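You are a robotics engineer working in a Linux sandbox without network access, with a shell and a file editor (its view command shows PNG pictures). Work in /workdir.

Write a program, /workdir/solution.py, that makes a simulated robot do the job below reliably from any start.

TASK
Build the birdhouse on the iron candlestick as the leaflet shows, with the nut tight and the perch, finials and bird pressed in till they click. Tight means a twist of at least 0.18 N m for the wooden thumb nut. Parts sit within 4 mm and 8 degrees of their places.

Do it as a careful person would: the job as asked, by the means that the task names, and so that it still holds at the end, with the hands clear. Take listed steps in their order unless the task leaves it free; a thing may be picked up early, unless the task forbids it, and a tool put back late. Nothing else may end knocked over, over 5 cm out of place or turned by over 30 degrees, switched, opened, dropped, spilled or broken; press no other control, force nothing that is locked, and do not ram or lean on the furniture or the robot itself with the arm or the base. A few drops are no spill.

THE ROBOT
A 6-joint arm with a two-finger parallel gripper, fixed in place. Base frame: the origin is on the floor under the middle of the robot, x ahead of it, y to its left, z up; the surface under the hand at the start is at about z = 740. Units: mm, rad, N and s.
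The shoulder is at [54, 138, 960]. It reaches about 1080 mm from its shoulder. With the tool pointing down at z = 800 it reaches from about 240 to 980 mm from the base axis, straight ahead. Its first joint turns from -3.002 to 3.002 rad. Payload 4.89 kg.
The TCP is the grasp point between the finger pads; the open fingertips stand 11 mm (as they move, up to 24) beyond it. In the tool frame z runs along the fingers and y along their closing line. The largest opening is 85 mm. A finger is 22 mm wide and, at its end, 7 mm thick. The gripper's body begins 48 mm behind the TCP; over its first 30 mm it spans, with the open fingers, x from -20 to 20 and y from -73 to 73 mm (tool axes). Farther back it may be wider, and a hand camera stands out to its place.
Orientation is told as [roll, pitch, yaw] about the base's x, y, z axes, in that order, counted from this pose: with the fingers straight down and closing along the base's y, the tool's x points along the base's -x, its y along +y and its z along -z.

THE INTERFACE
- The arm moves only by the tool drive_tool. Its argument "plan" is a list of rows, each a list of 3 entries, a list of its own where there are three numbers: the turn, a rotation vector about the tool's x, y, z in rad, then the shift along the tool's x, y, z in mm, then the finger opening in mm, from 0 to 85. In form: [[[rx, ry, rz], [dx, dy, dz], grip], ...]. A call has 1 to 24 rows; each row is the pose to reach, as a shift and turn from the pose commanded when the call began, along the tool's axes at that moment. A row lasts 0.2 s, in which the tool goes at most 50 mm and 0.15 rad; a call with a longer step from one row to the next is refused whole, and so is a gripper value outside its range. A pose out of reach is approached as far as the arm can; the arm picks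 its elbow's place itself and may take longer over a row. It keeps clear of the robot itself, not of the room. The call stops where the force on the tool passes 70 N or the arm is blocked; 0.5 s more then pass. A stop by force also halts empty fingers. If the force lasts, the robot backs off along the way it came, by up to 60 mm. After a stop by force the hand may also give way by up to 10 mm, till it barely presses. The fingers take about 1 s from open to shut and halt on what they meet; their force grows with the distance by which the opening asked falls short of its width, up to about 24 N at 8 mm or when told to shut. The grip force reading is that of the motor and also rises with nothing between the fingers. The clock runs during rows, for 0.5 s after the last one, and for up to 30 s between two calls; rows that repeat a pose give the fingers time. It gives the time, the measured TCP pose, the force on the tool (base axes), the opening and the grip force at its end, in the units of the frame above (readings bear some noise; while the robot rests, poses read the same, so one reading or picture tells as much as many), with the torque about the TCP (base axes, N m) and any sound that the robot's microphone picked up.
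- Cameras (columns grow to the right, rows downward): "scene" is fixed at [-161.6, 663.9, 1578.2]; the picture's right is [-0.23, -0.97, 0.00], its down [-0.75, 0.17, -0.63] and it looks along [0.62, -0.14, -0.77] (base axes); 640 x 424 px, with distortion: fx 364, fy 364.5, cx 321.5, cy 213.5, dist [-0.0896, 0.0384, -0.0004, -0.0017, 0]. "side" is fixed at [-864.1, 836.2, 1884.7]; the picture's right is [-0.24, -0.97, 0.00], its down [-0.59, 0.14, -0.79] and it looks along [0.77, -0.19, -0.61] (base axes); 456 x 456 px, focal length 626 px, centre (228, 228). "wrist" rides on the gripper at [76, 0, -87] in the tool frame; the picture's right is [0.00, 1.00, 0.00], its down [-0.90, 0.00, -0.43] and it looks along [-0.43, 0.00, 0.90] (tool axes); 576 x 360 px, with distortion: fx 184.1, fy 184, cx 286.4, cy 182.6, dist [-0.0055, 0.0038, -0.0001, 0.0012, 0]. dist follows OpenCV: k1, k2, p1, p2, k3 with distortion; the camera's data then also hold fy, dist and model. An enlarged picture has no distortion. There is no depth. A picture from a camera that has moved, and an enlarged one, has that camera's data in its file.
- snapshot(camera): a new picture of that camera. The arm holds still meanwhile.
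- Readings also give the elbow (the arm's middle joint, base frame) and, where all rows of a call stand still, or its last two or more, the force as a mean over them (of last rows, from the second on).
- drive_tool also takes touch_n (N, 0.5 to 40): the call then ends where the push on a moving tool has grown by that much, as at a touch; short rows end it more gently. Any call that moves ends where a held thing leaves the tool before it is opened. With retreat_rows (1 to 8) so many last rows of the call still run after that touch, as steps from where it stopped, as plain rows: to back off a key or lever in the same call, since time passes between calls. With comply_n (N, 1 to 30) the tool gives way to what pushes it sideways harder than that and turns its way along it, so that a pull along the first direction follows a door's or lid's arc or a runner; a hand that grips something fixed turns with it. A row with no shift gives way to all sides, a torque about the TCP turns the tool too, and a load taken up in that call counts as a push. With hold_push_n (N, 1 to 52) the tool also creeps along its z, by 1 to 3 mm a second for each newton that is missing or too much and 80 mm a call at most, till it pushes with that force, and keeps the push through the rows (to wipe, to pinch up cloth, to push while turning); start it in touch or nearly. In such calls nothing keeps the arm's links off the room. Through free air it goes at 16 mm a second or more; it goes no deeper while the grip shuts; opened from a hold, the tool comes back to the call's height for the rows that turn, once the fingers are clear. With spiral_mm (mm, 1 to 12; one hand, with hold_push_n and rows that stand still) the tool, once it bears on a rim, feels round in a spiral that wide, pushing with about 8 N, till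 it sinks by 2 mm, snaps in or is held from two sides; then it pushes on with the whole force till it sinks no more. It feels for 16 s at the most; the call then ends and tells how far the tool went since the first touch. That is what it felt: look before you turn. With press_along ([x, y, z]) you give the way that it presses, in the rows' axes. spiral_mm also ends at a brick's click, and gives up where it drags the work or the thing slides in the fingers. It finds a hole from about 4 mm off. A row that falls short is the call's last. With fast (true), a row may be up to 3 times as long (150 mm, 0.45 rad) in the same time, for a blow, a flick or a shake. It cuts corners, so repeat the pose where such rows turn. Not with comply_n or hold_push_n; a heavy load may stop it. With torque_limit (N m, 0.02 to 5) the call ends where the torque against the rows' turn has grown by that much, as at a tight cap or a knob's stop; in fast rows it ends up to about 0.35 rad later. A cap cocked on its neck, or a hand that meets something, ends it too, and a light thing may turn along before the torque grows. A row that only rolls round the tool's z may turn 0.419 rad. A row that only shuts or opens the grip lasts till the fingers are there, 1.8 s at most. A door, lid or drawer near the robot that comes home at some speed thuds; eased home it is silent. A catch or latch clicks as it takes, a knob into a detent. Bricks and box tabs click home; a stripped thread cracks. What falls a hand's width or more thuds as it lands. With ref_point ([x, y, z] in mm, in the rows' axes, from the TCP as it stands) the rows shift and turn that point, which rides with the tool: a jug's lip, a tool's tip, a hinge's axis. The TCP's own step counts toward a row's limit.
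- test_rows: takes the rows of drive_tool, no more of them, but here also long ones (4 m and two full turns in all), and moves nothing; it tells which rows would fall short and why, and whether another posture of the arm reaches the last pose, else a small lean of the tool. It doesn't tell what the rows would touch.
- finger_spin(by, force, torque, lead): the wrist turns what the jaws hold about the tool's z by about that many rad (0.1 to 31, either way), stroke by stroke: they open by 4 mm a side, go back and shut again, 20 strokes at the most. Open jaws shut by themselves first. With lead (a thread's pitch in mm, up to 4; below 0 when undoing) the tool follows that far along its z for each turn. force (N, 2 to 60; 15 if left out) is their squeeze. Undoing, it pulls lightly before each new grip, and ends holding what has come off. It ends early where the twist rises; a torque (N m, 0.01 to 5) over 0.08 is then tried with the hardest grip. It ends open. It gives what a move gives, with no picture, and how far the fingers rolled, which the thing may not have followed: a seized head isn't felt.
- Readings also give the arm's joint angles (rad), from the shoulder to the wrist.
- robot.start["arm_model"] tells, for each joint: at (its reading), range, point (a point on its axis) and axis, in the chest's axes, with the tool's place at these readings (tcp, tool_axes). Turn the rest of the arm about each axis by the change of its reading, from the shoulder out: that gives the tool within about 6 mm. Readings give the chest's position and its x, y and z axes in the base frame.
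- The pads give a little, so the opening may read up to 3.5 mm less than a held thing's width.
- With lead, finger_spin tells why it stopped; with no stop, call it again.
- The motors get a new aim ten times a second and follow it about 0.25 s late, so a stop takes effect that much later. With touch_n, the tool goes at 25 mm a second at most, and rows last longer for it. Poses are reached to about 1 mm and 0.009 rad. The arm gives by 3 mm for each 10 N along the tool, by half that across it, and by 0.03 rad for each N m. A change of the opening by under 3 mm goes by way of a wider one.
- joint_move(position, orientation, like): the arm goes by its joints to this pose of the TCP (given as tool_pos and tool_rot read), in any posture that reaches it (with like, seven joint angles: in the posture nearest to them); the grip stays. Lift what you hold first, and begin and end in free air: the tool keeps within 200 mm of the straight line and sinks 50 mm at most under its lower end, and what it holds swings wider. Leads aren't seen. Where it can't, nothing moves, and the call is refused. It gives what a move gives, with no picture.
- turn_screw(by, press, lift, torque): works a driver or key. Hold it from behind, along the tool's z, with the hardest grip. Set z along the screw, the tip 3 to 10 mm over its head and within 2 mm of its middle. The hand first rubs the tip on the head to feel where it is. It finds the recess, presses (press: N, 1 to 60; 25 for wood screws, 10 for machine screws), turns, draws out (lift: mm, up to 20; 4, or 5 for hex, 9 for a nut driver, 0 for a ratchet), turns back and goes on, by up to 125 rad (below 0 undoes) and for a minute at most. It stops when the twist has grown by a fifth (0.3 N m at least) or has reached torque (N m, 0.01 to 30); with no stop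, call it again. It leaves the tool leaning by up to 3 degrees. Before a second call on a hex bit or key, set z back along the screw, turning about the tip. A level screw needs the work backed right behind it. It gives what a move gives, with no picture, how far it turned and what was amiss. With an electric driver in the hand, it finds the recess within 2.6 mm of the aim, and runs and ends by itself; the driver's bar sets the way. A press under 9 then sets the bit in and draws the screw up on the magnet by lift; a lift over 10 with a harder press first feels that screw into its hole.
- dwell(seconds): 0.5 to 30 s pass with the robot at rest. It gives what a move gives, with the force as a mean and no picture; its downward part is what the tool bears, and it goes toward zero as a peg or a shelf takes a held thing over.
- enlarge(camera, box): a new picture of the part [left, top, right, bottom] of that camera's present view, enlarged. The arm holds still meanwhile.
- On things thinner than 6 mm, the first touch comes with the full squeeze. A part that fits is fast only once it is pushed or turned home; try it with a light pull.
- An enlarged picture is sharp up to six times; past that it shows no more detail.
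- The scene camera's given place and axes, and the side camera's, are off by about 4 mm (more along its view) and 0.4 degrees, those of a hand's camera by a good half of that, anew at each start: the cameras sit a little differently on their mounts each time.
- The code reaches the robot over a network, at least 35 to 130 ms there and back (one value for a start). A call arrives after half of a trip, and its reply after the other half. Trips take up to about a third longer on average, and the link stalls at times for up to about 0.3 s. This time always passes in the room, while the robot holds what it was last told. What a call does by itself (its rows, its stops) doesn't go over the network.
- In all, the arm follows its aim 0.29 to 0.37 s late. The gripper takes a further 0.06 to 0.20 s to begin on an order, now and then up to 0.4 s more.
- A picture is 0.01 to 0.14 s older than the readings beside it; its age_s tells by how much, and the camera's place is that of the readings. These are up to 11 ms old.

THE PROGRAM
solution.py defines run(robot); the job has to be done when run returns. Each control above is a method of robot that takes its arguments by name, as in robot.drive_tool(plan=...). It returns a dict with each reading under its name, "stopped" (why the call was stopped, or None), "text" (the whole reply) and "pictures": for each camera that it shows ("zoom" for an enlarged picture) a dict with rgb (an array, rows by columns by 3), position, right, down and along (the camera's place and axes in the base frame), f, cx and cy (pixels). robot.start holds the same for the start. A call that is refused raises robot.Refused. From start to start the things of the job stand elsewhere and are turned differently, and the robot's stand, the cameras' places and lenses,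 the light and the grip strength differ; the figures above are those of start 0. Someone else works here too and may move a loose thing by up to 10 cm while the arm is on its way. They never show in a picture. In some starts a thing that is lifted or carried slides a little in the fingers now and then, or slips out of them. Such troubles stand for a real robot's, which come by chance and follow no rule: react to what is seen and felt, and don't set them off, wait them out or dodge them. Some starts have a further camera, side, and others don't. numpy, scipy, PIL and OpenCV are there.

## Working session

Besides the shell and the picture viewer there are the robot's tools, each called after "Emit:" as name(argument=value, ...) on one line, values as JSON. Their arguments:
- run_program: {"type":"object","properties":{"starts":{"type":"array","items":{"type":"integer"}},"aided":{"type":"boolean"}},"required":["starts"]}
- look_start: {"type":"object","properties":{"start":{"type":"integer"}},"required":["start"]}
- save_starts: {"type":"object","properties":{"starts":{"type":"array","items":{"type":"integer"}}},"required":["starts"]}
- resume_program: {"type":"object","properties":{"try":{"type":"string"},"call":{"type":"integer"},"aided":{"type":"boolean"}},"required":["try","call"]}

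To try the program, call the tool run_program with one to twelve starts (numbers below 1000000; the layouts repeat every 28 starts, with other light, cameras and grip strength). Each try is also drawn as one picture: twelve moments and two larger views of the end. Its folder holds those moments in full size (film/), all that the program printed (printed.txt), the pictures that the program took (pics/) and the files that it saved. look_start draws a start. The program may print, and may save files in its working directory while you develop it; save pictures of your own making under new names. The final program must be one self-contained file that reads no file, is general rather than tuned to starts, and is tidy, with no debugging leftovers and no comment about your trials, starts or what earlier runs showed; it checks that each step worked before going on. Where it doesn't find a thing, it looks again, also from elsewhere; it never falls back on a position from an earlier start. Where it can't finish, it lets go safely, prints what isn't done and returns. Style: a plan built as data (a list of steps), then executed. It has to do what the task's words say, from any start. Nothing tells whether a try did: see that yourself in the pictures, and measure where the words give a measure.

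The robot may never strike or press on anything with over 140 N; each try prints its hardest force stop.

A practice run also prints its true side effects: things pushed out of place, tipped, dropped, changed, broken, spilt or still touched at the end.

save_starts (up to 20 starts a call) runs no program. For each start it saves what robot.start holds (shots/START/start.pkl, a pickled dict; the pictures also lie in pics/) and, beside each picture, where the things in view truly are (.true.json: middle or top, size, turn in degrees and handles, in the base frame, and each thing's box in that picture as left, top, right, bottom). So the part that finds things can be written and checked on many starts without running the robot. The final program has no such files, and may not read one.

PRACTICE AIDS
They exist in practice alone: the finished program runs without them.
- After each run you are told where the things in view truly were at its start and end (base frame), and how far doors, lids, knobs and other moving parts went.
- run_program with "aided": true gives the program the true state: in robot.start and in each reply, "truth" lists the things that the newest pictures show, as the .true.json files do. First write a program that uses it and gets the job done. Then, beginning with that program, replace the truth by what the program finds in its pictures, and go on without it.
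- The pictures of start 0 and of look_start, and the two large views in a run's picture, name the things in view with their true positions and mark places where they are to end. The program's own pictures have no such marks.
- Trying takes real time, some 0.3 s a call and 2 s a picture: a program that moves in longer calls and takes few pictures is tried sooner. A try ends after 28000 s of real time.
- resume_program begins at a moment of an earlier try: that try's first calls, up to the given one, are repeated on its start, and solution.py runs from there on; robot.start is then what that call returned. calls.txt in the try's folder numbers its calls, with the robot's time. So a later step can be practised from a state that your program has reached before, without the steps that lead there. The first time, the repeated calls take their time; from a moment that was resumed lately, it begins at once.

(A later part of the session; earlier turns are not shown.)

View /tmp/m.png

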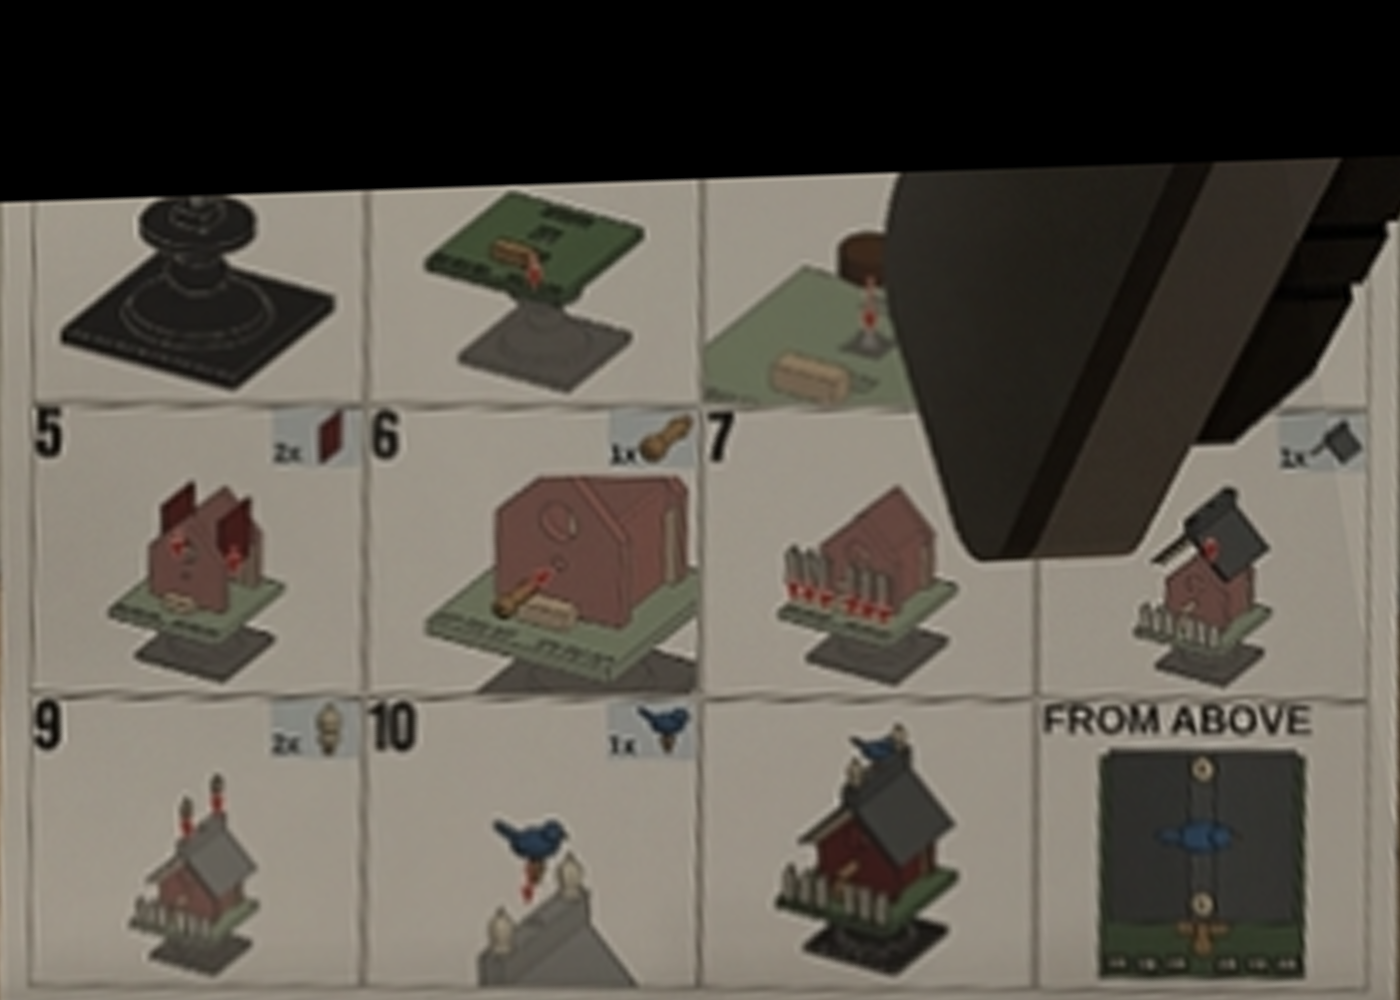

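```bash
cd /workdir; ls; cat mk.sh; wc -l src/*.py; ls runs 2>/dev/null | tail -5
```

```text
__pycache__
dev
mk.sh
mont.py
pics
runs
shots
solution.py
src
start0
#!/bin/sh
cd /workdir; cat src/*.py dev/harness.py dev/log.py "$@" > solution.py && python3 -m py_compile solution.py
   207 src/a_geometry.py
   195 src/b_kit.py
   418 src/c_vision.py
   127 src/d_arm.py
   461 src/e_plan.py
   650 src/f_build.py
  2058 total
028_start38
028_start39
028_start40
028_start41
028_start56
```

```bash
cd /workdir; cat src/e_plan.py src/f_build.py
```

```text
# ---------------------------------------------------------------- the plan

@dataclass(eq=False)
class Spot:
    """A place for a part: on which thing (None: the table) and where on it.

    The part slides in by the depth along its own z, and may lean about its x by the play while it does.
    """
    base: str | None
    pose: Pose
    depth: float = 0.0
    play: float = 0.0


@dataclass(eq=False)
class Step:
    label: str
    shape: Shape
    spot: Spot
    finish: str = "set"


NUT_SPOT = Spot("floor", at(), STUD_Z - SEAT_Z)
PLAN = [
    Step("the floor on the candlestick", FLOOR, Spot("candlestick", at(z=SEAT_Z), 21)),
    Step("the nut", NUT, NUT_SPOT, "screw"),
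    Step("the back gable", BACK_GABLE, Spot("floor", at(0, GABLE_Y, 0, 180), 11, 3)),
    Step("the front gable", FRONT_GABLE, Spot("floor", at(0, -GABLE_Y), 11, 3)),
    *[Step("a side wall", WALL, Spot("floor", at(x, 0, 0, 90), 84)) for x in (WALL_X, -WALL_X)],
    Step("the perch", PERCH, Spot("front gable", at(0, -6, PERCH_Z) @ turn("x", 90), 11), "click"),
    *[Step("a picket", PICKET, Spot("floor", at(x, PICKET_Y, -9), 9, 3)) for x in PICKET_XS],
    Step("the roof", ROOF, Spot("floor", at(z=56.4), 16)),
    *[Step("a finial", FINIAL, Spot("roof", at(0, y, RIDGE_Z), 11), "click") for y in (FINIAL_Y, -FINIAL_Y)],
    Step("the bird", BIRD, Spot("roof", at(z=RIDGE_Z), 11), "click"),
]

# Where each part stands in its rack or tray.
HOMES = {name: Spot(group[0][0], pose, 14 if shape is WALL else 11, 0 if group[0][1] is TRAY else 3)
         for group in GROUPS for name, shape, pose in group[1:]}


# ---------------------------------------------------------------- grasps

APPROACH_GAP, RELEASE_GAP, SLOT_GAP = 16.0, 7.0, 6.0


@dataclass(eq=False)
class Grasp:
    """The tool's pose in a part's frame, the width held, and how much less it is liked than the best.

    A shallow grasp holds only the rim of a board; in a slotted one the fingers stand in slots of the part.
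    """
    tool: Pose
    width: float
    cost: float = 0.0
    shallow: bool = False
    slotted: bool = False

    def opening(self, gap):
        return min(85.0, self.width + (SLOT_GAP if self.slotted else gap))


def both(*angles):
    return sorted({s * a for a in angles for s in (-1, 1)})


def pinches(point, beyond, width, tilts=(0,), leans=(0,), yaw=0, cost=0.0):
    """Grasps whose fingertips pass a point of the part by some way, with the hand either way round.

    Untilted, the fingers point down and close along y, turned by the yaw. The hand tilts about the closing line
    and leans across it.
    """
    reach = fingertip(width) - beyond
    return [Grasp(at(*point, yaw) @ turn("y", tilt) @ turn("x", lean) @ at(z=reach, yaw=flip) @ DOWN,
                  width, cost + (tilt / 35) ** 2 + abs(lean) / 8)
            for tilt in tilts for lean in leans for flip in (0, 180)]


def edge_pinches(point, thickness, tilts, leans):
    """Grasps on the rim of a board with the hand leaning: so shallow that the board wedges without turning."""
    grasps = []
    for tilt, lean in itertools.product(tilts, leans):
        a = math.radians(abs(lean))
        depth = thickness * max(0.58, math.tan(a + 0.08))
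        middle = np.array(point) + turn("y", tilt) @ (-Z * depth / 2)
        grasps += pinches(middle, (depth * math.cos(a) - thickness * math.sin(a)) / 2,
                          thickness * math.cos(a) + depth * math.sin(a), [tilt], [lean], cost=3 + (lean / 20) ** 2)
    return [replace(grasp, shallow=True) for grasp in grasps]


def low_pinches(points, up, closing, width, tilts=both(0, 32, 45, 58), cost=3.0, **kind):
    """Grasps for a part that lies with one of its directions up: the pads reach down to a point and no farther."""
    grasps = []
    for (rank, point), grasp in itertools.product(enumerate(points), pinches((0, 0, 0), 0, width, tilts)):
        corners = grasp.tool @ np.concatenate(pads(width))
        lowest = corners[corners[:, 2] < corners[:, 2].min() + 0.3].mean(0)
        tool = Pose(point, np.c_[np.cross(closing, up), closing, up]) @ grasp.tool.moved(-lowest)
        grasps.append(Grasp(tool, width, cost + grasp.cost + rank / 2, **kind))
    return grasps


def grid(xs, ys, zs):
    return list(itertools.product(xs, ys, zs))


EAVES, SLOPE, SPINE = (turn("y", angle) @ X for angle in (45, -45, -5.8))
GABLE_GRASPS = [
    *pinches((0, 0, 107), 11, 12, both(0, 15, 30, 45)),
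    *[g for s in (-1, 1) for g in pinches((s * 18, 0, 84), 6, 12, (s * 15, s * 30, s * 45), cost=1)],
    *[g for s in (-1, 1) for g in pinches((s * 26, 0, 80), 4, 12, (s * 60, s * 68, s * 76), cost=1)],
    *edge_pinches((0, 0, PEAK_Z), 12, both(0, 20, 40), both(5, 10, 15, 20, 25, 30, 35)),
    *low_pinches(grid((-WALL_X, WALL_X), [6.8], (45, 20)), Y, X, 23),
    *low_pinches(grid([0], (4, 0), (-10, -13)), -Y, X, 50),
    *low_pinches(grid([0], (-4, 0), (-10, -13)), Y, X, 50),
    *low_pinches([(0, 0, 6)], -Z, Y, 12, both(0, 30, 60))]
GRASPS = {
    FLOOR: [*low_pinches([(0, 0, -6)], Z, Y, 71.4, both(0, 15, 30, 45), 0, slotted=True),
            *low_pinches([(0, 0, -6)], -Z, Y, 71.4, both(0, 45), slotted=True),
            *pinches((0, -63.2, 8), 5.5, 40, yaw=90, cost=3), *pinches((0, -63.2, 8), 5.5, 16.5, cost=4),
            *pinches((0, -63.2, 8), 2, 40, both(15, 30), yaw=90, cost=4)],
    NUT: [*pinches((0, 0, 9), 6, 34), *low_pinches([(0, 0, 3)], Z, Y, 34, both(20, 45, 55)),
          *low_pinches([(0, 0, 14)], -Z, Y, 34), *low_pinches([(-6, 0, 9)], X, Y, 34, [0])],
    BACK_GABLE: GABLE_GRASPS,
    FRONT_GABLE: GABLE_GRASPS,
    WALL: [*[g for x in (-15, 0, 15) for g in pinches((x, 0, 66), 10, 6, both(0, 12, 24, 36), cost=abs(x) / 20)],
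           *edge_pinches((0, 0, 77), 6, [0], both(5, 10, 15, 20, 25)),
           *pinches((24, 0, 66), 6, 6, (30, 45, 60, 75), cost=2),
           *low_pinches(grid([0], (-1.2, 0.3), (52, 38.5, 66)), Y, X, 70.6),
           *low_pinches(grid((0, 22), (-1.2, 0.3), [38.5]), Y, Z, 77, cost=5)],
    PERCH: [*pinches((0, 0, 33.2), 8, 16, (30, 38, 45)), *low_pinches(grid((-6, -3.5), [0], [31]), X, Y, 16),
            *low_pinches([(-3.5, 0, 17)], X, Y, 10, both(0, 15), cost=5)],
    PICKET: [*pinches((0, 0, 36), 8, 6), *pinches((0, 0, 35), 4, 6, both(15, 25, 35)),
             *pinches((0, 0, 34), 1.5, 6, both(45, 55)), *pinches((0, 0, 29), 0, 14, both(50, 60), yaw=90),
             *low_pinches(grid([0], (-1.2, 0.3), (32, 20, 8)), Y, X, 14),
             *low_pinches(grid((-4.5, 0), [0], (32, 14)), X, Y, 6)],
    ROOF: [*pinches((0, 0, 83), 9, 19, both(0, 15, 30), yaw=90),
           *[g for y in (-35, 35) for g in pinches((0, y, 83), 3, 19, both(45, 58), yaw=90, cost=2)],
           *low_pinches(grid([50], (0, -40, 40), [19.4]), EAVES, SLOPE, 5.4, both(0, 45))],
    FINIAL: [*pinches((0, 0, 17), 9, 17, both(0, 12, 24, 36)), *low_pinches(grid((-6.5, -4), [0], [16]), X, Y, 17)],
    BIRD: [*pinches((1.7, 0, 20.8), 9, 23, both(0, 15, 30), both(0, 8, 16)),
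           *[g for s in (-1, 1) for g in low_pinches(grid([-4.7], (-7 * s, -4.5 * s), [31.5]), s * Y, SPINE, 57.4)],
           *[g for s in (-1, 1) for g in low_pinches([(0, -3 * s, -4)], s * Y, X, 13.6, [0], 6)]],
}


@functools.cache
def grasps_of(shape):
    """The grasps of a part at which the hand touches it with the pads alone, the best first."""
    part = Thing("part", shape, Pose())
    return sorted((g for g in GRASPS[shape] if g.slotted or hand_at(g.tool, g.opening(4)).gap(part, 1) > 0.5),
                  key=lambda g: g.cost)


# ---------------------------------------------------------------- keeping clear

LINK_RADIUS = 62.0
MISS_COST, SLOT_COST, TABLE_COST = 2.0, 6.0, 14.0


def back_off(tool, distance):
    """The pose that far back along the fingers, drawn in as far as the arm's reach demands."""
    return drawn_in(tool @ at(z=-distance))


def posture_cost(tool):
    """Prefers a wrist far from its stop, the camera uppermost, and fingers that point away from the robot."""
    if tool.R[2, 2] > 0.2 or not reachable(tool):
        return math.inf
    joints, slack = joints_for(tool)
    return ((joints[5] / 3) ** 4 + max(0, -tool.R[2, 0]) + max(0, 1 - slack / 12)
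            + 0.5 * math.hypot(*tool.R[:2, 2]) - 0.5 * tool.R[:, 2] @ outward(tool.p))


def arch(start, goal, room):
    """The lowest way up, across and down that keeps clear, and how far it falls short of the room that is wanted.

    The room that is wanted grows with the distance from the ends.
    """
    ends = [(pose, room(pose)) for pose in (start, goal)]
    scant, best = min(3, *(gap for _, gap in ends)) - 1.5, (-12.0, [])
    for height in max(start.p[2], goal.p[2]) + np.arange(0, 330, 30):
        up, down = [start, *rise(start, height)], [goal, *rise(goal, height)][::-1]
        legs, spare = [up[1:], swing(up[-1], down[0]), down[1:]], 0.0
        for pose in itertools.takewhile(lambda _: spare > best[0], itertools.chain(*legs)):
            wanted = min(25, *(gap - 1 + 0.2 * math.dist(pose.p, end.p) for end, gap in ends))
            gap = room(pose, wanted)
            spare = min(spare, gap - wanted if gap > scant else -math.inf)
        best = max(best, (spare, legs), key=lambda b: b[0])
        if best[0] > -0.1:
            break
    return best


def way_up(end, room):
    """Short steps from a pose, always on from the roomiest place yet reached, till the hand can rise freely."""
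    scant, ways, tried = min(3, room(end)) - 1.5, {(0, 0, 0): (0.0, [end])}, {(0, 0, 0)}
    while ways and len(tried) < 900:
        cell = max(ways, key=lambda c: ways[c][0])
        way = ways.pop(cell)[1]
        if all(room(pose, 16) >= 16 for pose in (way[-1], *rise(way[-1], end.p[2] + 220))):
            return way
        for near in {tuple(np.add(cell, step)) for step in grid((-1, 0, 1), (-1, 0, 1), (0, 1))} - tried:
            tried.add(near)
            pose = end.moved(8 * np.array(near))
            gap = room(pose) if reachable(pose) else scant
            if gap > scant:
                ways[near] = (gap + 0.5 * near[2], way + [pose])
    return [end]


@dataclass
class Stance:
    """How a part stands in a spot while it is held: how it leans, and which of its like sides is which."""
    cost: float
    lean: Pose = None
    same: Pose = None


@dataclass
class Move:
    """With which grasp, opening and stance to pick a part up, and where to take it."""
    cost: float
    grasp: Grasp = None
    opening: float = 0.0
    stance: Stance = None
    spot: Spot = None


class Scene:
    """Where the things on the table are, and how the hand can move among them."""

    def __init__(self, table):
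        self.table, self.things, self.spots, self.area = table, {}, dict(HOMES), None
        self.misses = collections.Counter()

    def others(self, *things):
        names = {thing.name for thing in things if thing}
        return [t for t in self.things.values() if t.name not in names]

    def carrier(self, thing):
        spot = self.spots.get(thing.name)
        return self.carrier(self.things[spot.base]) if spot and spot.base else thing

    def group(self, thing):
        """All that stands together with a thing, the carrier first."""
        carrier = self.carrier(thing)
        return [carrier] + [t for t in self.others(carrier) if self.carrier(t) is carrier]

    def space(self, things, motion, far):
        """The room, up to far, that things would have among the rest of the kit after a motion."""
        return min((thing.moved(motion).gap(other, far) for thing in things for other in self.others(*things)
                    if other.shape is not LEAFLET), default=far)

    def pose_of(self, spot):
        return self.things[spot.base].pose @ spot.pose if spot.base else spot.pose

    def way_out(self, spot, lean):
        return (self.pose_of(spot) @ lean).R[:, 2] if spot.depth else Z

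    def free_place(self, part):
        """The roomiest point of the table amid the kit that the hand reaches with ease."""
        corners = np.concatenate([t.pose @ t.shape.points[::5] for t in self.others(part)])[:, :2]
        points = np.random.default_rng(0).dirichlet(np.full(len(self.area), 0.3), 600) @ self.area
        return np.r_[max(points, key=lambda p: np.linalg.norm(corners - p, axis=1).min()
                         - max(0, abs(polar(p)[0] - 620) - 80)), self.table]

    def room(self, tool, opening, obstacles, far, load=None):
        """The least room, up to far, round the hand, the arm's wrist and a load: (shape, pose in the hand)."""
        bodies = [hand_at(tool, opening)] + ([Thing("load", load[0], tool @ load[1])] if load else [])
        links = arm_at(joints_for(tool)[0])[1]
        gaps = [far, links[:, 2].min() - self.table - LINK_RADIUS]
        gaps += [body.corners()[:, 2].min() - self.table for body in bodies]
        for thing in obstacles:
            gaps += [body.gap(thing, far) for body in bodies]
            gaps.append(thing.shape.distance(thing.pose.inverse() @ links, far + LINK_RADIUS) - LINK_RADIUS)
        return min(gaps)

    def crowding(self, part, out, tool, width, opening, least):
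        """How cramped it is to come to a part, grasp it and draw it out, or the reverse."""
        if not reachable(tool.moved(out)):
            return math.inf
        others, room = self.others(part), 6.0
        for pose, size, obstacles in ((tool, width, others), (tool, opening, others), (tool.moved(out), width, others),
                                      (back_off(tool, 20), opening, [part, *others])):
            room = self.room(pose, size, obstacles, room)
            if room < least:
                return math.inf
        return (6 - room) / 3

    def retreat(self, tool, opening, obstacles):
        """The hand's way back from a grasp: along the fingers, then on like that or upwards, as there is room."""
        first = back_off(tool, 20)
        enough = min(4, self.room(first, opening, obstacles, 5) - 1)
        for back, up in (65, 0), (50, 15), (35, 30), (20, 45), (20, 20):
            way = [first.towards(drawn_in(back_off(tool, back).moved(Z * up)), share) for share in (0, 1 / 3, 2 / 3, 1)]
            if all(self.room(pose, opening, obstacles, 5) >= enough for pose in way[1:]):
                return way
        return [first]

    def stance(self, part, spot, grasp, gap, least=1.5):
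        """The best way for a part to stand in a spot with the hand on it."""
        pose, ways = self.pose_of(spot), []
        for lean in both(0, 0 if grasp.shallow else spot.play):
            for same in SYMMETRIES[part.shape]:
                tool = pose @ turn("x", lean) @ same @ grasp.tool
                askew = spot is NUT_SPOT and (tool.R[2, 2] > -0.998 or math.dist(tool.p[:2], pose.p[:2]) > 2.5)
                ways.append(Stance(math.inf if askew else posture_cost(tool) + abs(lean) / 5, turn("x", lean), same))
        best = Stance(math.inf)
        for way in sorted(ways, key=lambda w: w.cost):
            if way.cost < best.cost - 0.1:
                standing = Thing(part.name, part.shape, pose @ way.lean @ way.same)
< truncated lines 312-809 >
..._n=4) and self.go([tool.moved(-Z * 5)], 2, touch_n=3):
            force = 4 if thing.shape in GRASPS else 10
            self.go([arm.aim.moved(way)], 4, hold_push_n=force, press_along=(-tool.R[2]).tolist())
            for moved in self.scene.group(thing):
                moved.pose = moved.pose.moved((arm.tool.p - tool.p) * (1, 1, 0))
        above = Pose(np.r_[arm.aim.p[:2], max(arm.aim.p[2], tool.p[2]) + 8], tool.R)
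        self.go([above, *self.scene.retreat(above, 1, self.obstacles())], 12)

    def pick(self, part, move):
        """Grasps a part and draws it out of its spot."""
        arm, grasp, stance = self.arm, move.grasp, move.stance
        arm.grip = move.opening

        def tool():
            return part.pose @ stance.lean @ stance.same @ grasp.tool

        self.travel(self.scene.retreat(tool(), move.opening, self.obstacles())[-1])
        planned = tool()
        if not self.locate(part) or (planned.inverse() @ tool()).angle() > 8:
            raise Trouble(f"the {part.name} has been moved")
        self.go(self.scene.retreat(tool(), move.opening, self.obstacles())[-2::-1], 20)
        planned = tool()
        blocked = self.go([planned], 5, touch_n=6) and math.dist(arm.tool.p, planned.p) > 2.5
        if not blocked:
            level = at(*part.pose.p, part.pose.yaw())
            self.adopt([part], [self.match([part], [self.look([part])], (1.5, 1.5, 0.3, 2, 1, 1.5), 3, frame=level)])
            blocked = math.dist(tool().p, planned.p) > 5
        for _ in range(3):
            if not blocked and math.dist(tool().p, arm.tool.p) > 1:
                self.go([tool()], 5)
        if not blocked:
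            arm.set_grip(0)
        if blocked or not (-4.5 < arm.opening - grasp.width < 2.5 if move.spot else arm.opening > 3):
            self.scene.misses.update({(part.name, grasp): 1, part.name: 1 if move.spot else MISSES + 1})
            self.withdraw(move.opening)
            self.lost = part
            raise Trouble(f"the {part.name} could not be grasped")
        source, offset = self.scene.source(part), (tool().inverse() @ arm.tool).p * (1, 0, 1)
        self.held, self.grasp = part, replace(grasp, tool=stance.same @ grasp.tool @ Pose(offset))
        self.scene.spots[part.name], self.scene.misses[part.name] = None, 0
        out = arm.aim.moved(self.scene.way_out(source, stance.lean) * (source.depth + 4))
        self.go([out, drawn_in(out.moved(Z * 8))], 6)

    def withdraw(self, opening):
        self.held = None
        self.arm.set_grip(min(85, opening))
        self.go(self.scene.retreat(self.arm.aim, self.arm.grip, self.obstacles()), 20)

    def line_up(self, spots):
        """Carries the part to just before the first of the spots that suits the grasp as it is.

        Returns that spot, the part's pose in it and the way out of it.
        """
        scene, part = self.scene, self.held

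        def choose():
            for spot in itertools.chain(spots, scene.stations(part)):
                stance = scene.stance(part, spot, self.grasp, RELEASE_GAP, 0.3)
                if stance.lean:
                    goal = scene.pose_of(spot) @ stance.lean @ stance.same
                    out = scene.way_out(spot, stance.lean)
                    return spot, goal, out, drawn_in((goal @ self.grasp.tool).moved(out * (spot.depth + 14)))
            raise Trouble(f"the {part.name} sits askew in the fingers")

        for _ in range(6):
            spot, goal, out, hover = choose()
            base = scene.things.get(spot.base)
            if base:
                self.travel(self.lookout(scene.group(base), hover))
                self.locate(base)
                if math.dist(choose()[3].p, hover.p) > 30:
                    continue
                hover = choose()[3]
            self.travel(hover)
            if self.has_slid():
                continue
            if base and self.shown_from(hover, scene.group(base)) > 100:
                self.refine(base)
            if math.dist(choose()[3].p, hover.p) < 8:
                return choose()[:3]
        raise Trouble(f"the {part.name} could not be lined up")

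    def refine(self, base):
        """Corrects the pose of what a part is about to go into; a gable or the roof has some play of its own."""
        things = self.scene.group(base)
        view = self.look(things)
        self.adopt(things, [self.match(things, [view], (2, 2, 0.3, 0.1, 0.1, 1), 3)], SURE)
        if base.shape in (FRONT_GABLE, ROOF):
            self.adopt([base], [self.match([base], [self.look([base])], (1, 1, 0.3, 1.5, 0.5, 1), 2)], SURE)

    def set(self, spot, goal, out, short=0.0, most=math.inf):
        """Slides the part into its spot by touch, or to a little short of that; where it catches, tries aside."""
        def left():
            return (self.held.pose.p - goal.p) @ out

        width = self.arm.opening
        for nudge in NUDGES:
            self.go([(goal @ at(*nudge) @ self.grasp.tool).moved(out * (spot.depth + 6))], 8)
            before, touched = math.inf, False
            for push in itertools.takewhile(lambda _: short + 2 < left() < before - 0.5, PUSHES):
                before, way = left(), left() - short if short else left() + 5
                touched = self.go([self.arm.aim.moved(-out * way)], 1.2 if way < 35 else 2, touch_n=min(push, most))
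                self.mind_part(width - 4)
            if left() <= short + 3 and (touched or short or not spot.base):
                return
            self.go([self.arm.aim.moved(out * (spot.depth + 6 - left()))], 6)
            if not touched:
                break
        self.go([drawn_in(self.arm.aim.moved(out * 10))], 10)
        raise Trouble(f"the {self.held.name} does not go in")

    def screw(self, spot, goal, out):
        """Sets the nut on the stud and spins it tight."""
        tool = (goal @ self.grasp.tool).moved(out * spot.depth)
        self.go([tool.moved(out * 4)], 8)
        self.go([tool.moved(-out * 4)], 2, touch_n=4)
        nut, self.held = self.held, None
        for _ in range(5):
            self.arm.spin(by=31, force=15, torque=0.25, lead=1.25)
            if self.arm.reply["stopped"]:
                break
        if "torque" not in (self.arm.reply["stopped"] or ""):
            self.lost = nut
            self.withdraw(self.arm.opening)
            raise Trouble("the nut does not come tight")

    def click(self, spot, goal, out):
        """Sets a peg in its hole and presses till it clicks. A gable leans back as it is pressed: the peg goes along."""
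        arm, base = self.arm, self.scene.things[spot.base]
        level = base.shape is FRONT_GABLE

        def leaning(degrees):
            return about(base.pose @ at(y=6), turn("x", math.degrees(math.asin(out[2])) - degrees)) if level else Pose()

        def presses_home(lean, start):
            for depth in np.arange(0, 7.5 if level else 12, 1.2):
                self.go([leaning(lean) @ start.moved(-out * depth)], 2)
                if "snap" in arm.heard or "click" in arm.heard:
                    return True
                if arm.force @ out > (5 if level else 20):
                    return False

        arm.heard = ""
        self.set(spot, goal, out, 2.5, 5)
        start = arm.aim
        if any(presses_home(lean, start) for lean in GABLE_LEANS):
            if level:
                self.go([leaning(0) @ goal @ self.grasp.tool], 2)
            return
        self.go([start, start.moved(out * (spot.depth + 12))], 4)
        raise Trouble(f"the {self.held.name} does not click")

    def lay_down(self):
        """Lowers any part in the hand onto a free place of the table, or else where it is, and lets it go."""
        arm, part = self.arm, self.held
        if not part:
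            return
        lowest = min(part.corners()[:, 2].min(), hand_at(arm.tool, arm.opening).corners()[:, 2].min())
        shift = self.scene.free_place(part) + 30 * Z - np.r_[part.middle()[:2], lowest]
        poses = [(about(Pose(part.middle()), at(yaw=yaw)) @ arm.aim).moved(shift) for yaw in range(0, 360, 30)]
        above = min(poses, key=lambda pose: posture_cost(pose) + (arm.aim.inverse() @ pose).angle() / 200
                    - self.scene.room(pose.moved(-25 * Z), arm.opening + 16, self.obstacles(), 5, self.load()))
        try:
            self.travel(above)
        except Trouble:
            if not self.held:
                raise
            self.scene.misses[part.name] = MISSES + 1
        self.go([arm.aim.moved(Z * (self.scene.table - 10 - part.corners()[:, 2].min()))], 3, touch_n=4)
        self.lost = part
        self.withdraw(arm.opening + APPROACH_GAP)

    def check(self, part, spot):
        """Looks whether the part sits in its spot."""
        part.pose = self.scene.pose_of(spot)
        spread, view = (0.7, 0.7, 3, 0.1, 0.1, 0.1) if part.shape is NUT else (2, 2, 1, 3, 2, 2), self.look([part])
        seen = self.adopt([part], [self.match([part], [view], spread, reach) for reach in (3, 7)])
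        return seen and self.scene.sits_in(part, spot)

    # -- following the plan

    def get_ready(self):
        for _ in range(3):
            try:
                self.calibrate(self.survey())
                return
            except Trouble as trouble:
                last = trouble
        raise last

    def parts_for(self, step):
        """The parts that would do for a step: one that has left its place first, then the nearest."""
        return sorted((t for t in self.scene.others(*self.built.values()) if t.shape is step.shape),
                      key=lambda t: (self.scene.spots.get(t.name) is HOMES.get(t.name), polar(t.pose.p)[0]))

    def choose_move(self, step):
        """Which part to pick up, how, and where to take it. What the hand cannot get at is shifted first."""
        scene, parts = self.scene, self.parts_for(step)
        part, carrier = parts[0], scene.carrier(parts[0])
        baffling = carrier is part and scene.misses[part.name] >= MISSES
        move = None if baffling else scene.next_move(part, step.spot)
        if (not move or move.grasp.shallow) and carrier.shape in (GABLE_RACK, WALL_RACK):
            how = not self.shifts[carrier.name] and scene.nearer(carrier)
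            if how:
                self.drag(carrier, *how)
                self.locate(carrier)
                move = scene.next_move(part, step.spot)
        for other in (parts if scene.is_vacant(step.spot) else parts[:1])[baffling:]:
            move = (move or (other is not part and scene.next_move(other, step.spot))
                    or scene.next_move(other, step.spot, RELEASE_GAP, 0.5))
            if move:
                return other, move
        self.shifts[part.name] += 1
        if self.shifts[part.name] > SHIFTS:
            raise Failure(f"the hand cannot get at the {part.name}")
        move = carrier is part and scene.misses[part.name] <= MISSES and scene.rough_move(part)
        if move:
            return part, move
        how = carrier is part and scene.into_the_open(part)
        if how:
            self.drag(part, *how)
        self.lost, scene.misses[part.name] = part, 0
        raise Trouble(f"the hand cannot get at the {part.name}")

    def do(self, step):
        """Takes a part to its spot, by as many moves as that needs, till it is seen to sit there."""
        scene = self.scene
        if step.shape is FLOOR:
            self.face_robot(scene.things[step.spot.base])
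        part = self.parts_for(step)[0]
        choices, fastened, tries, last = [], False, 0, Trouble(f"the {part.name} does not stay in its place")
        for _ in range(ATTEMPTS):
            try:
                if self.bump is not None:
                    self.look_round()
                if not choices:
                    self.lay_down()
                if self.lost:
                    self.recover(step.spot)
                spot = scene.spots.get(part.name)
                if (spot is step.spot and step.finish == "set") or (fastened and spot and spot.pose is step.spot.pose):
                    self.built[step] = part
                    return
                if tries >= TRIES:
                    break
                if not self.held:
                    (part, move), fastened = self.choose_move(step), False
                    choices = [[move.spot, step.spot], [move.spot, step.spot], []] if move.spot else []
                    self.pick(part, move)
                if not choices:
                    continue
                wanted = choices.pop(0)
                self.examine()
                spot, goal, out = self.line_up(wanted)
                finish, tries = step.finish if spot is step.spot else "set", tries + (spot is step.spot)
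                getattr(self, finish)(spot, goal, out)
                fastened = finish != "set"
                self.withdraw(max(self.arm.grip, self.grasp.opening(RELEASE_GAP)))
                if spot.base and self.check(part, spot):
                    scene.spots[part.name] = spot
                else:
                    self.lost = part
            except Trouble as trouble:
                last = trouble
        raise last

    def build(self):
        self.get_ready()
        for step in PLAN:
            self.do(step)

    def inspect(self):
        """Looks at the house from several sides, and strikes out the steps whose parts are not in their places."""
        if not self.built:
            return
        scene, house = self.scene, self.scene.group(self.built[PLAN[0]])
        views = list(itertools.islice(self.scans(house[0].pose @ (170 * Z), 135), 3))
        self.adopt(house, [self.match(house, views, (3, 3, 0.3, 0.1, 0.1, 2), 3)])
        for step, part in list(self.built.items()):
            if sum(part.shape.weight[view.shown(part, house)].sum() for view in views) > 3 * part.shape.radius:
                seen = self.adopt([part], [self.match([part], views, (2, 2, 2, 2, 2, 2), 3)], FAINT)
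                shift, angle = misplacement(part, scene.pose_of(step.spot))
                if not seen or shift > 4 or angle > 8:
                    del self.built[step]

    def stand_clear(self):
        self.go(rise(self.arm.aim, self.scene.table + 380), 30, touch_n=10)

    def face_robot(self, candlestick):
        """Of the four ways that the house can sit on the square boss, chooses the one with its front to the robot."""
        candlestick.pose = max((candlestick.pose @ same for same in SYMMETRIES[CANDLESTICK]),
                               key=lambda pose: pose.R[:, 1] @ outward(pose.p))


def run(robot):
    builder = Builder(robot)
    for stage in builder.build, builder.lay_down, builder.inspect, builder.stand_clear:
        try:
            stage()
        except (Trouble, Failure, robot.Refused) as trouble:
            print(f"Stopped: {trouble}.")
    undone = [step.label for step in PLAN if step not in builder.built]
    print(f"Not done: {', '.join(undone)}." if undone else "The birdhouse is built.")
```

```bash
cd /workdir; sed -n 305,461p src/e_plan.py
```

```text
                tool = pose @ turn("x", lean) @ same @ grasp.tool
                askew = spot is NUT_SPOT and (tool.R[2, 2] > -0.998 or math.dist(tool.p[:2], pose.p[:2]) > 2.5)
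                ways.append(Stance(math.inf if askew else posture_cost(tool) + abs(lean) / 5, turn("x", lean), same))
        best = Stance(math.inf)
        for way in sorted(ways, key=lambda w: w.cost):
            if way.cost < best.cost - 0.1:
                standing = Thing(part.name, part.shape, pose @ way.lean @ way.same)
                way.cost += self.crowding(standing, self.way_out(spot, way.lean) * (spot.depth + 4),
                                          standing.pose @ grasp.tool, grasp.width, grasp.opening(gap), least)
                best = min(best, way, key=lambda w: w.cost)
        return best

    def stations(self, part):
        """Vacant spots where a part can stand while the hand changes its grasp: slots first, then the table."""
        kin = next((kin for kin in (GABLES, (PERCH, FINIAL, BIRD)) if part.shape in kin), [part.shape])
        spots = [HOMES[name] for group in GROUPS for name, shape, _ in group[1:] if shape in kin]
        spots += [step.spot for step in PLAN if step.shape in kin and kin is GABLES]
        yaws = [180] if kin is GABLES else range(60, 360, 60) if part.shape is BIRD else []
        spots += [replace(spot, pose=spot.pose @ at(yaw=yaw)) for spot in spots for yaw in yaws]
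        place = self.free_place(part)
        return [s for s in spots if self.is_vacant(s, part)] + [
            Spot(None, at(*place, yaw) @ rest) for rest in rests(part.shape) for yaw in range(0, 360, 45)]

    def is_vacant(self, spot, part=None):
        return all(math.dist(t.pose.p, self.pose_of(spot).p) > 10 for t in self.others(part) if t.name != spot.base)

    def is_supported(self, part, motion):
        """Whether a part could lie where a motion takes it: on something and not inside it."""
        moved = part.moved(motion)
        height = moved.corners()[:, 2].min() - self.table
        return (height > -5 and buried(moved.pose @ part.shape.inner, self.others(part), self.table).mean() < 0.3
                and min(height, self.space([part], motion, 6)) < 6)

    def sits_in(self, part, spot):
        shift, angle = misplacement(part, self.pose_of(spot))
        return shift < 3.5 and angle < 7

    def spot_of(self, part, spots):
        """The spot that a part stands in, if any; only a likeness of it, if the part does not sit as it should."""
        for spot in spots:
            local = self.pose_of(spot).inverse() @ part.pose
            if math.hypot(*local.p[:2]) < 9 and -6 < local.p[2] < spot.depth and local.R[2, 2] > 0.85:
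                return spot if self.sits_in(part, spot) else replace(spot, play=0)
        return None

    def source(self, part):
        """The spot that a part is in, just as it stands."""
        return replace(self.spots.get(part.name) or Spot(None, None), base=None, pose=part.pose)

    def next_move(self, part, goal, gap=APPROACH_GAP, least=1.5):
        """The first move of the cheapest chain that takes a part to its goal, by way of stations if need be."""
        stance = functools.cache(functools.partial(self.stance, part))

        def best_move(here, there, limit):
            best = Move(limit)
            for grasp in itertools.takewhile(lambda g: g.cost < best.cost - 0.1, grasps_of(part.shape)):
                pick = stance(here, grasp, gap, least)
                cost = grasp.cost + pick.cost + MISS_COST * self.misses[part.name, grasp]
                if cost < best.cost:
                    cost += stance(there, grasp, RELEASE_GAP, least).cost
                    best = min(best, Move(cost, grasp, grasp.opening(gap), pick, there), key=lambda move: move.cost)
            return best

        reached, waiting = {self.source(part): (0.0, None)}, [goal, *self.stations(part)]
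        while reached:
            here = min(reached, key=lambda spot: reached[spot][0])
            total, first = reached.pop(here)
            if here is goal:
                return first
            waiting = [spot for spot in waiting if spot is not here]
            for there in waiting:
                base = total + (0 if there is goal else SLOT_COST if there.base else TABLE_COST)
                move = best_move(here, there, min(reached.get(s, [math.inf])[0] for s in (there, goal)) - base)
                if move.grasp:
                    reached[there] = (base + move.cost, first or move)
        return None

    def rough_move(self, part):
        """A move that takes hold of a loose part anyhow, only to lay it down where there is more room."""
        centre, points, grasps = part.pose @ part.shape.centre, part.pose @ part.shape.points, []
        for yaw, aside in itertools.product(range(0, 180, 12), both(0, 4, 8)):
            frame = at(*centre, yaw) @ at(aside)
            band = frame.inverse() @ points
            band = band[abs(band[:, 0]) < 11]
            low, high = band[:, 1].min(), band[:, 1].max()
            left, right = (band[abs(band[:, 1] - side) < 1, 0] for side in (low, high))
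            skew = max(0, left.min() - right.max(), right.min() - left.max()) / (high - low)
            if high - low < 78 and skew < 0.6:
                tips = frame @ [(0, (low + high) / 2, band[:, 2].min() + up) for up in (2.5, 4)]
                grasps += low_pinches(tips, Z, frame.R[:, 1], high - low, cost=8 * skew + abs(aside) / 4)
        costs = [grasp.cost + posture_cost(grasp.tool) for grasp in grasps]
        for gap, grasp in itertools.product((14, 6), [grasps[i] for i in np.argsort(costs) if costs[i] < math.inf]):
            if self.crowding(part, Z * 12, grasp.tool, grasp.width, grasp.opening(gap), 1) < math.inf:
                grasp = replace(grasp, tool=part.pose.inverse() @ grasp.tool)
                return Move(0, grasp, grasp.opening(gap), Stance(0, Pose(), Pose()))
        return None

    def pressing(self, things, points, way):
        """The handiest tool pose with the shut fingertips on one of the points of some things, to drag them a way."""
        touches = [touch for yaw in range(0, 180, 20)
                   for touch in low_pinches(points, Z, at(yaw=yaw) @ Y, 1, both(0, 30, 45, 58))]
        others = self.others(*things)
        costs = [touch.cost + posture_cost(touch.tool) + posture_cost(touch.tool.moved(way)) for touch in touches]
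        for tool in (touches[i].tool for i in np.argsort(costs) if costs[i] < math.inf):
            if (all(self.room(tool.moved(way * share), 1, others, 3) >= 3 for share in (0, 1, 0.5, 0.25, 0.75))
                    and self.room(tool.moved(Z * 4), 1, things, 1.5) >= 1.5
                    and self.room(back_off(tool.moved(Z * 6), 40), 1, self.others(), 5) >= 5):
                return tool
        return None

    def nearer(self, rack):
        """How to drag a rack a little towards the robot: the tool's pose and its way."""
        side = -np.sign(rack.pose.R[:, 1] @ outward(rack.pose.p))
        for way in (rack.pose.R[:, 1] * side * length for length in (42, 30, 18)):
            tool = self.pressing(self.group(rack), [rack.pose @ (0, 10 * side, rack.shape.high[2])], way)
            if tool and self.space(self.group(rack), Pose(way), 5) >= 5:
                return tool, way
        return None

    def into_the_open(self, part):
        """How to drag a loose part to where there is more room round it and the hand reaches it more easily."""
        area, centre = ConvexHull(self.area).equations, part.pose @ part.shape.centre

        def merit(way):
            outside = max(0, (area @ np.r_[(centre + way)[:2], 1]).max())
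            return (self.space([part], Pose(way), 50) - max(0, polar(centre + way)[0] - 780) / 3 - outside / 2
                    - np.linalg.norm(way) / 20)

        points = [centre, *sorted(part.pose @ part.shape.inner, key=lambda p: math.dist(p[:2], centre[:2]))[4::9]]
        columns = [point + np.arange(0, 60, 0.5)[:, None] * Z for point in points]
        tops = [top for column in columns for top in column[part.shape.depths(part.pose.inverse() @ column) < 0][-1:]]
        touching, ways = min(0, self.space([part], Pose(Z * 2), 1)), []
        for heading in (at(yaw=yaw) @ X for yaw in range(0, 360, 20)):
            free = itertools.takewhile(lambda d: self.space([part], Pose(heading * d + Z * 2), 1) > touching - 0.5,
                                       range(5, 165, 5))
            ways += [heading * length for length in free if length % 20 == 0]
        for way in sorted(ways, key=merit, reverse=True)[:25]:
            tool = self.pressing([part], tops, way)
            if tool:
                return tool, way
        return None

    def route(self, start, goal, opening, obstacles, load):
        """The way from one tool pose to another, in legs: out of a cramped place if need be, up, across and down."""
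        def room(pose, far=25):
            return self.room(pose, opening, obstacles, far, load)

        spare, legs = arch(start, goal, room)
        if spare < -6:
            out, back = way_up(start, room), way_up(goal, room)
            better, middle = arch(out[-1], back[-1], room)
            legs = [out[1:], *middle, back[-2::-1]] if better > spare else legs
        if not legs:
            raise Trouble("there is no clear way for the hand")
        return legs
```

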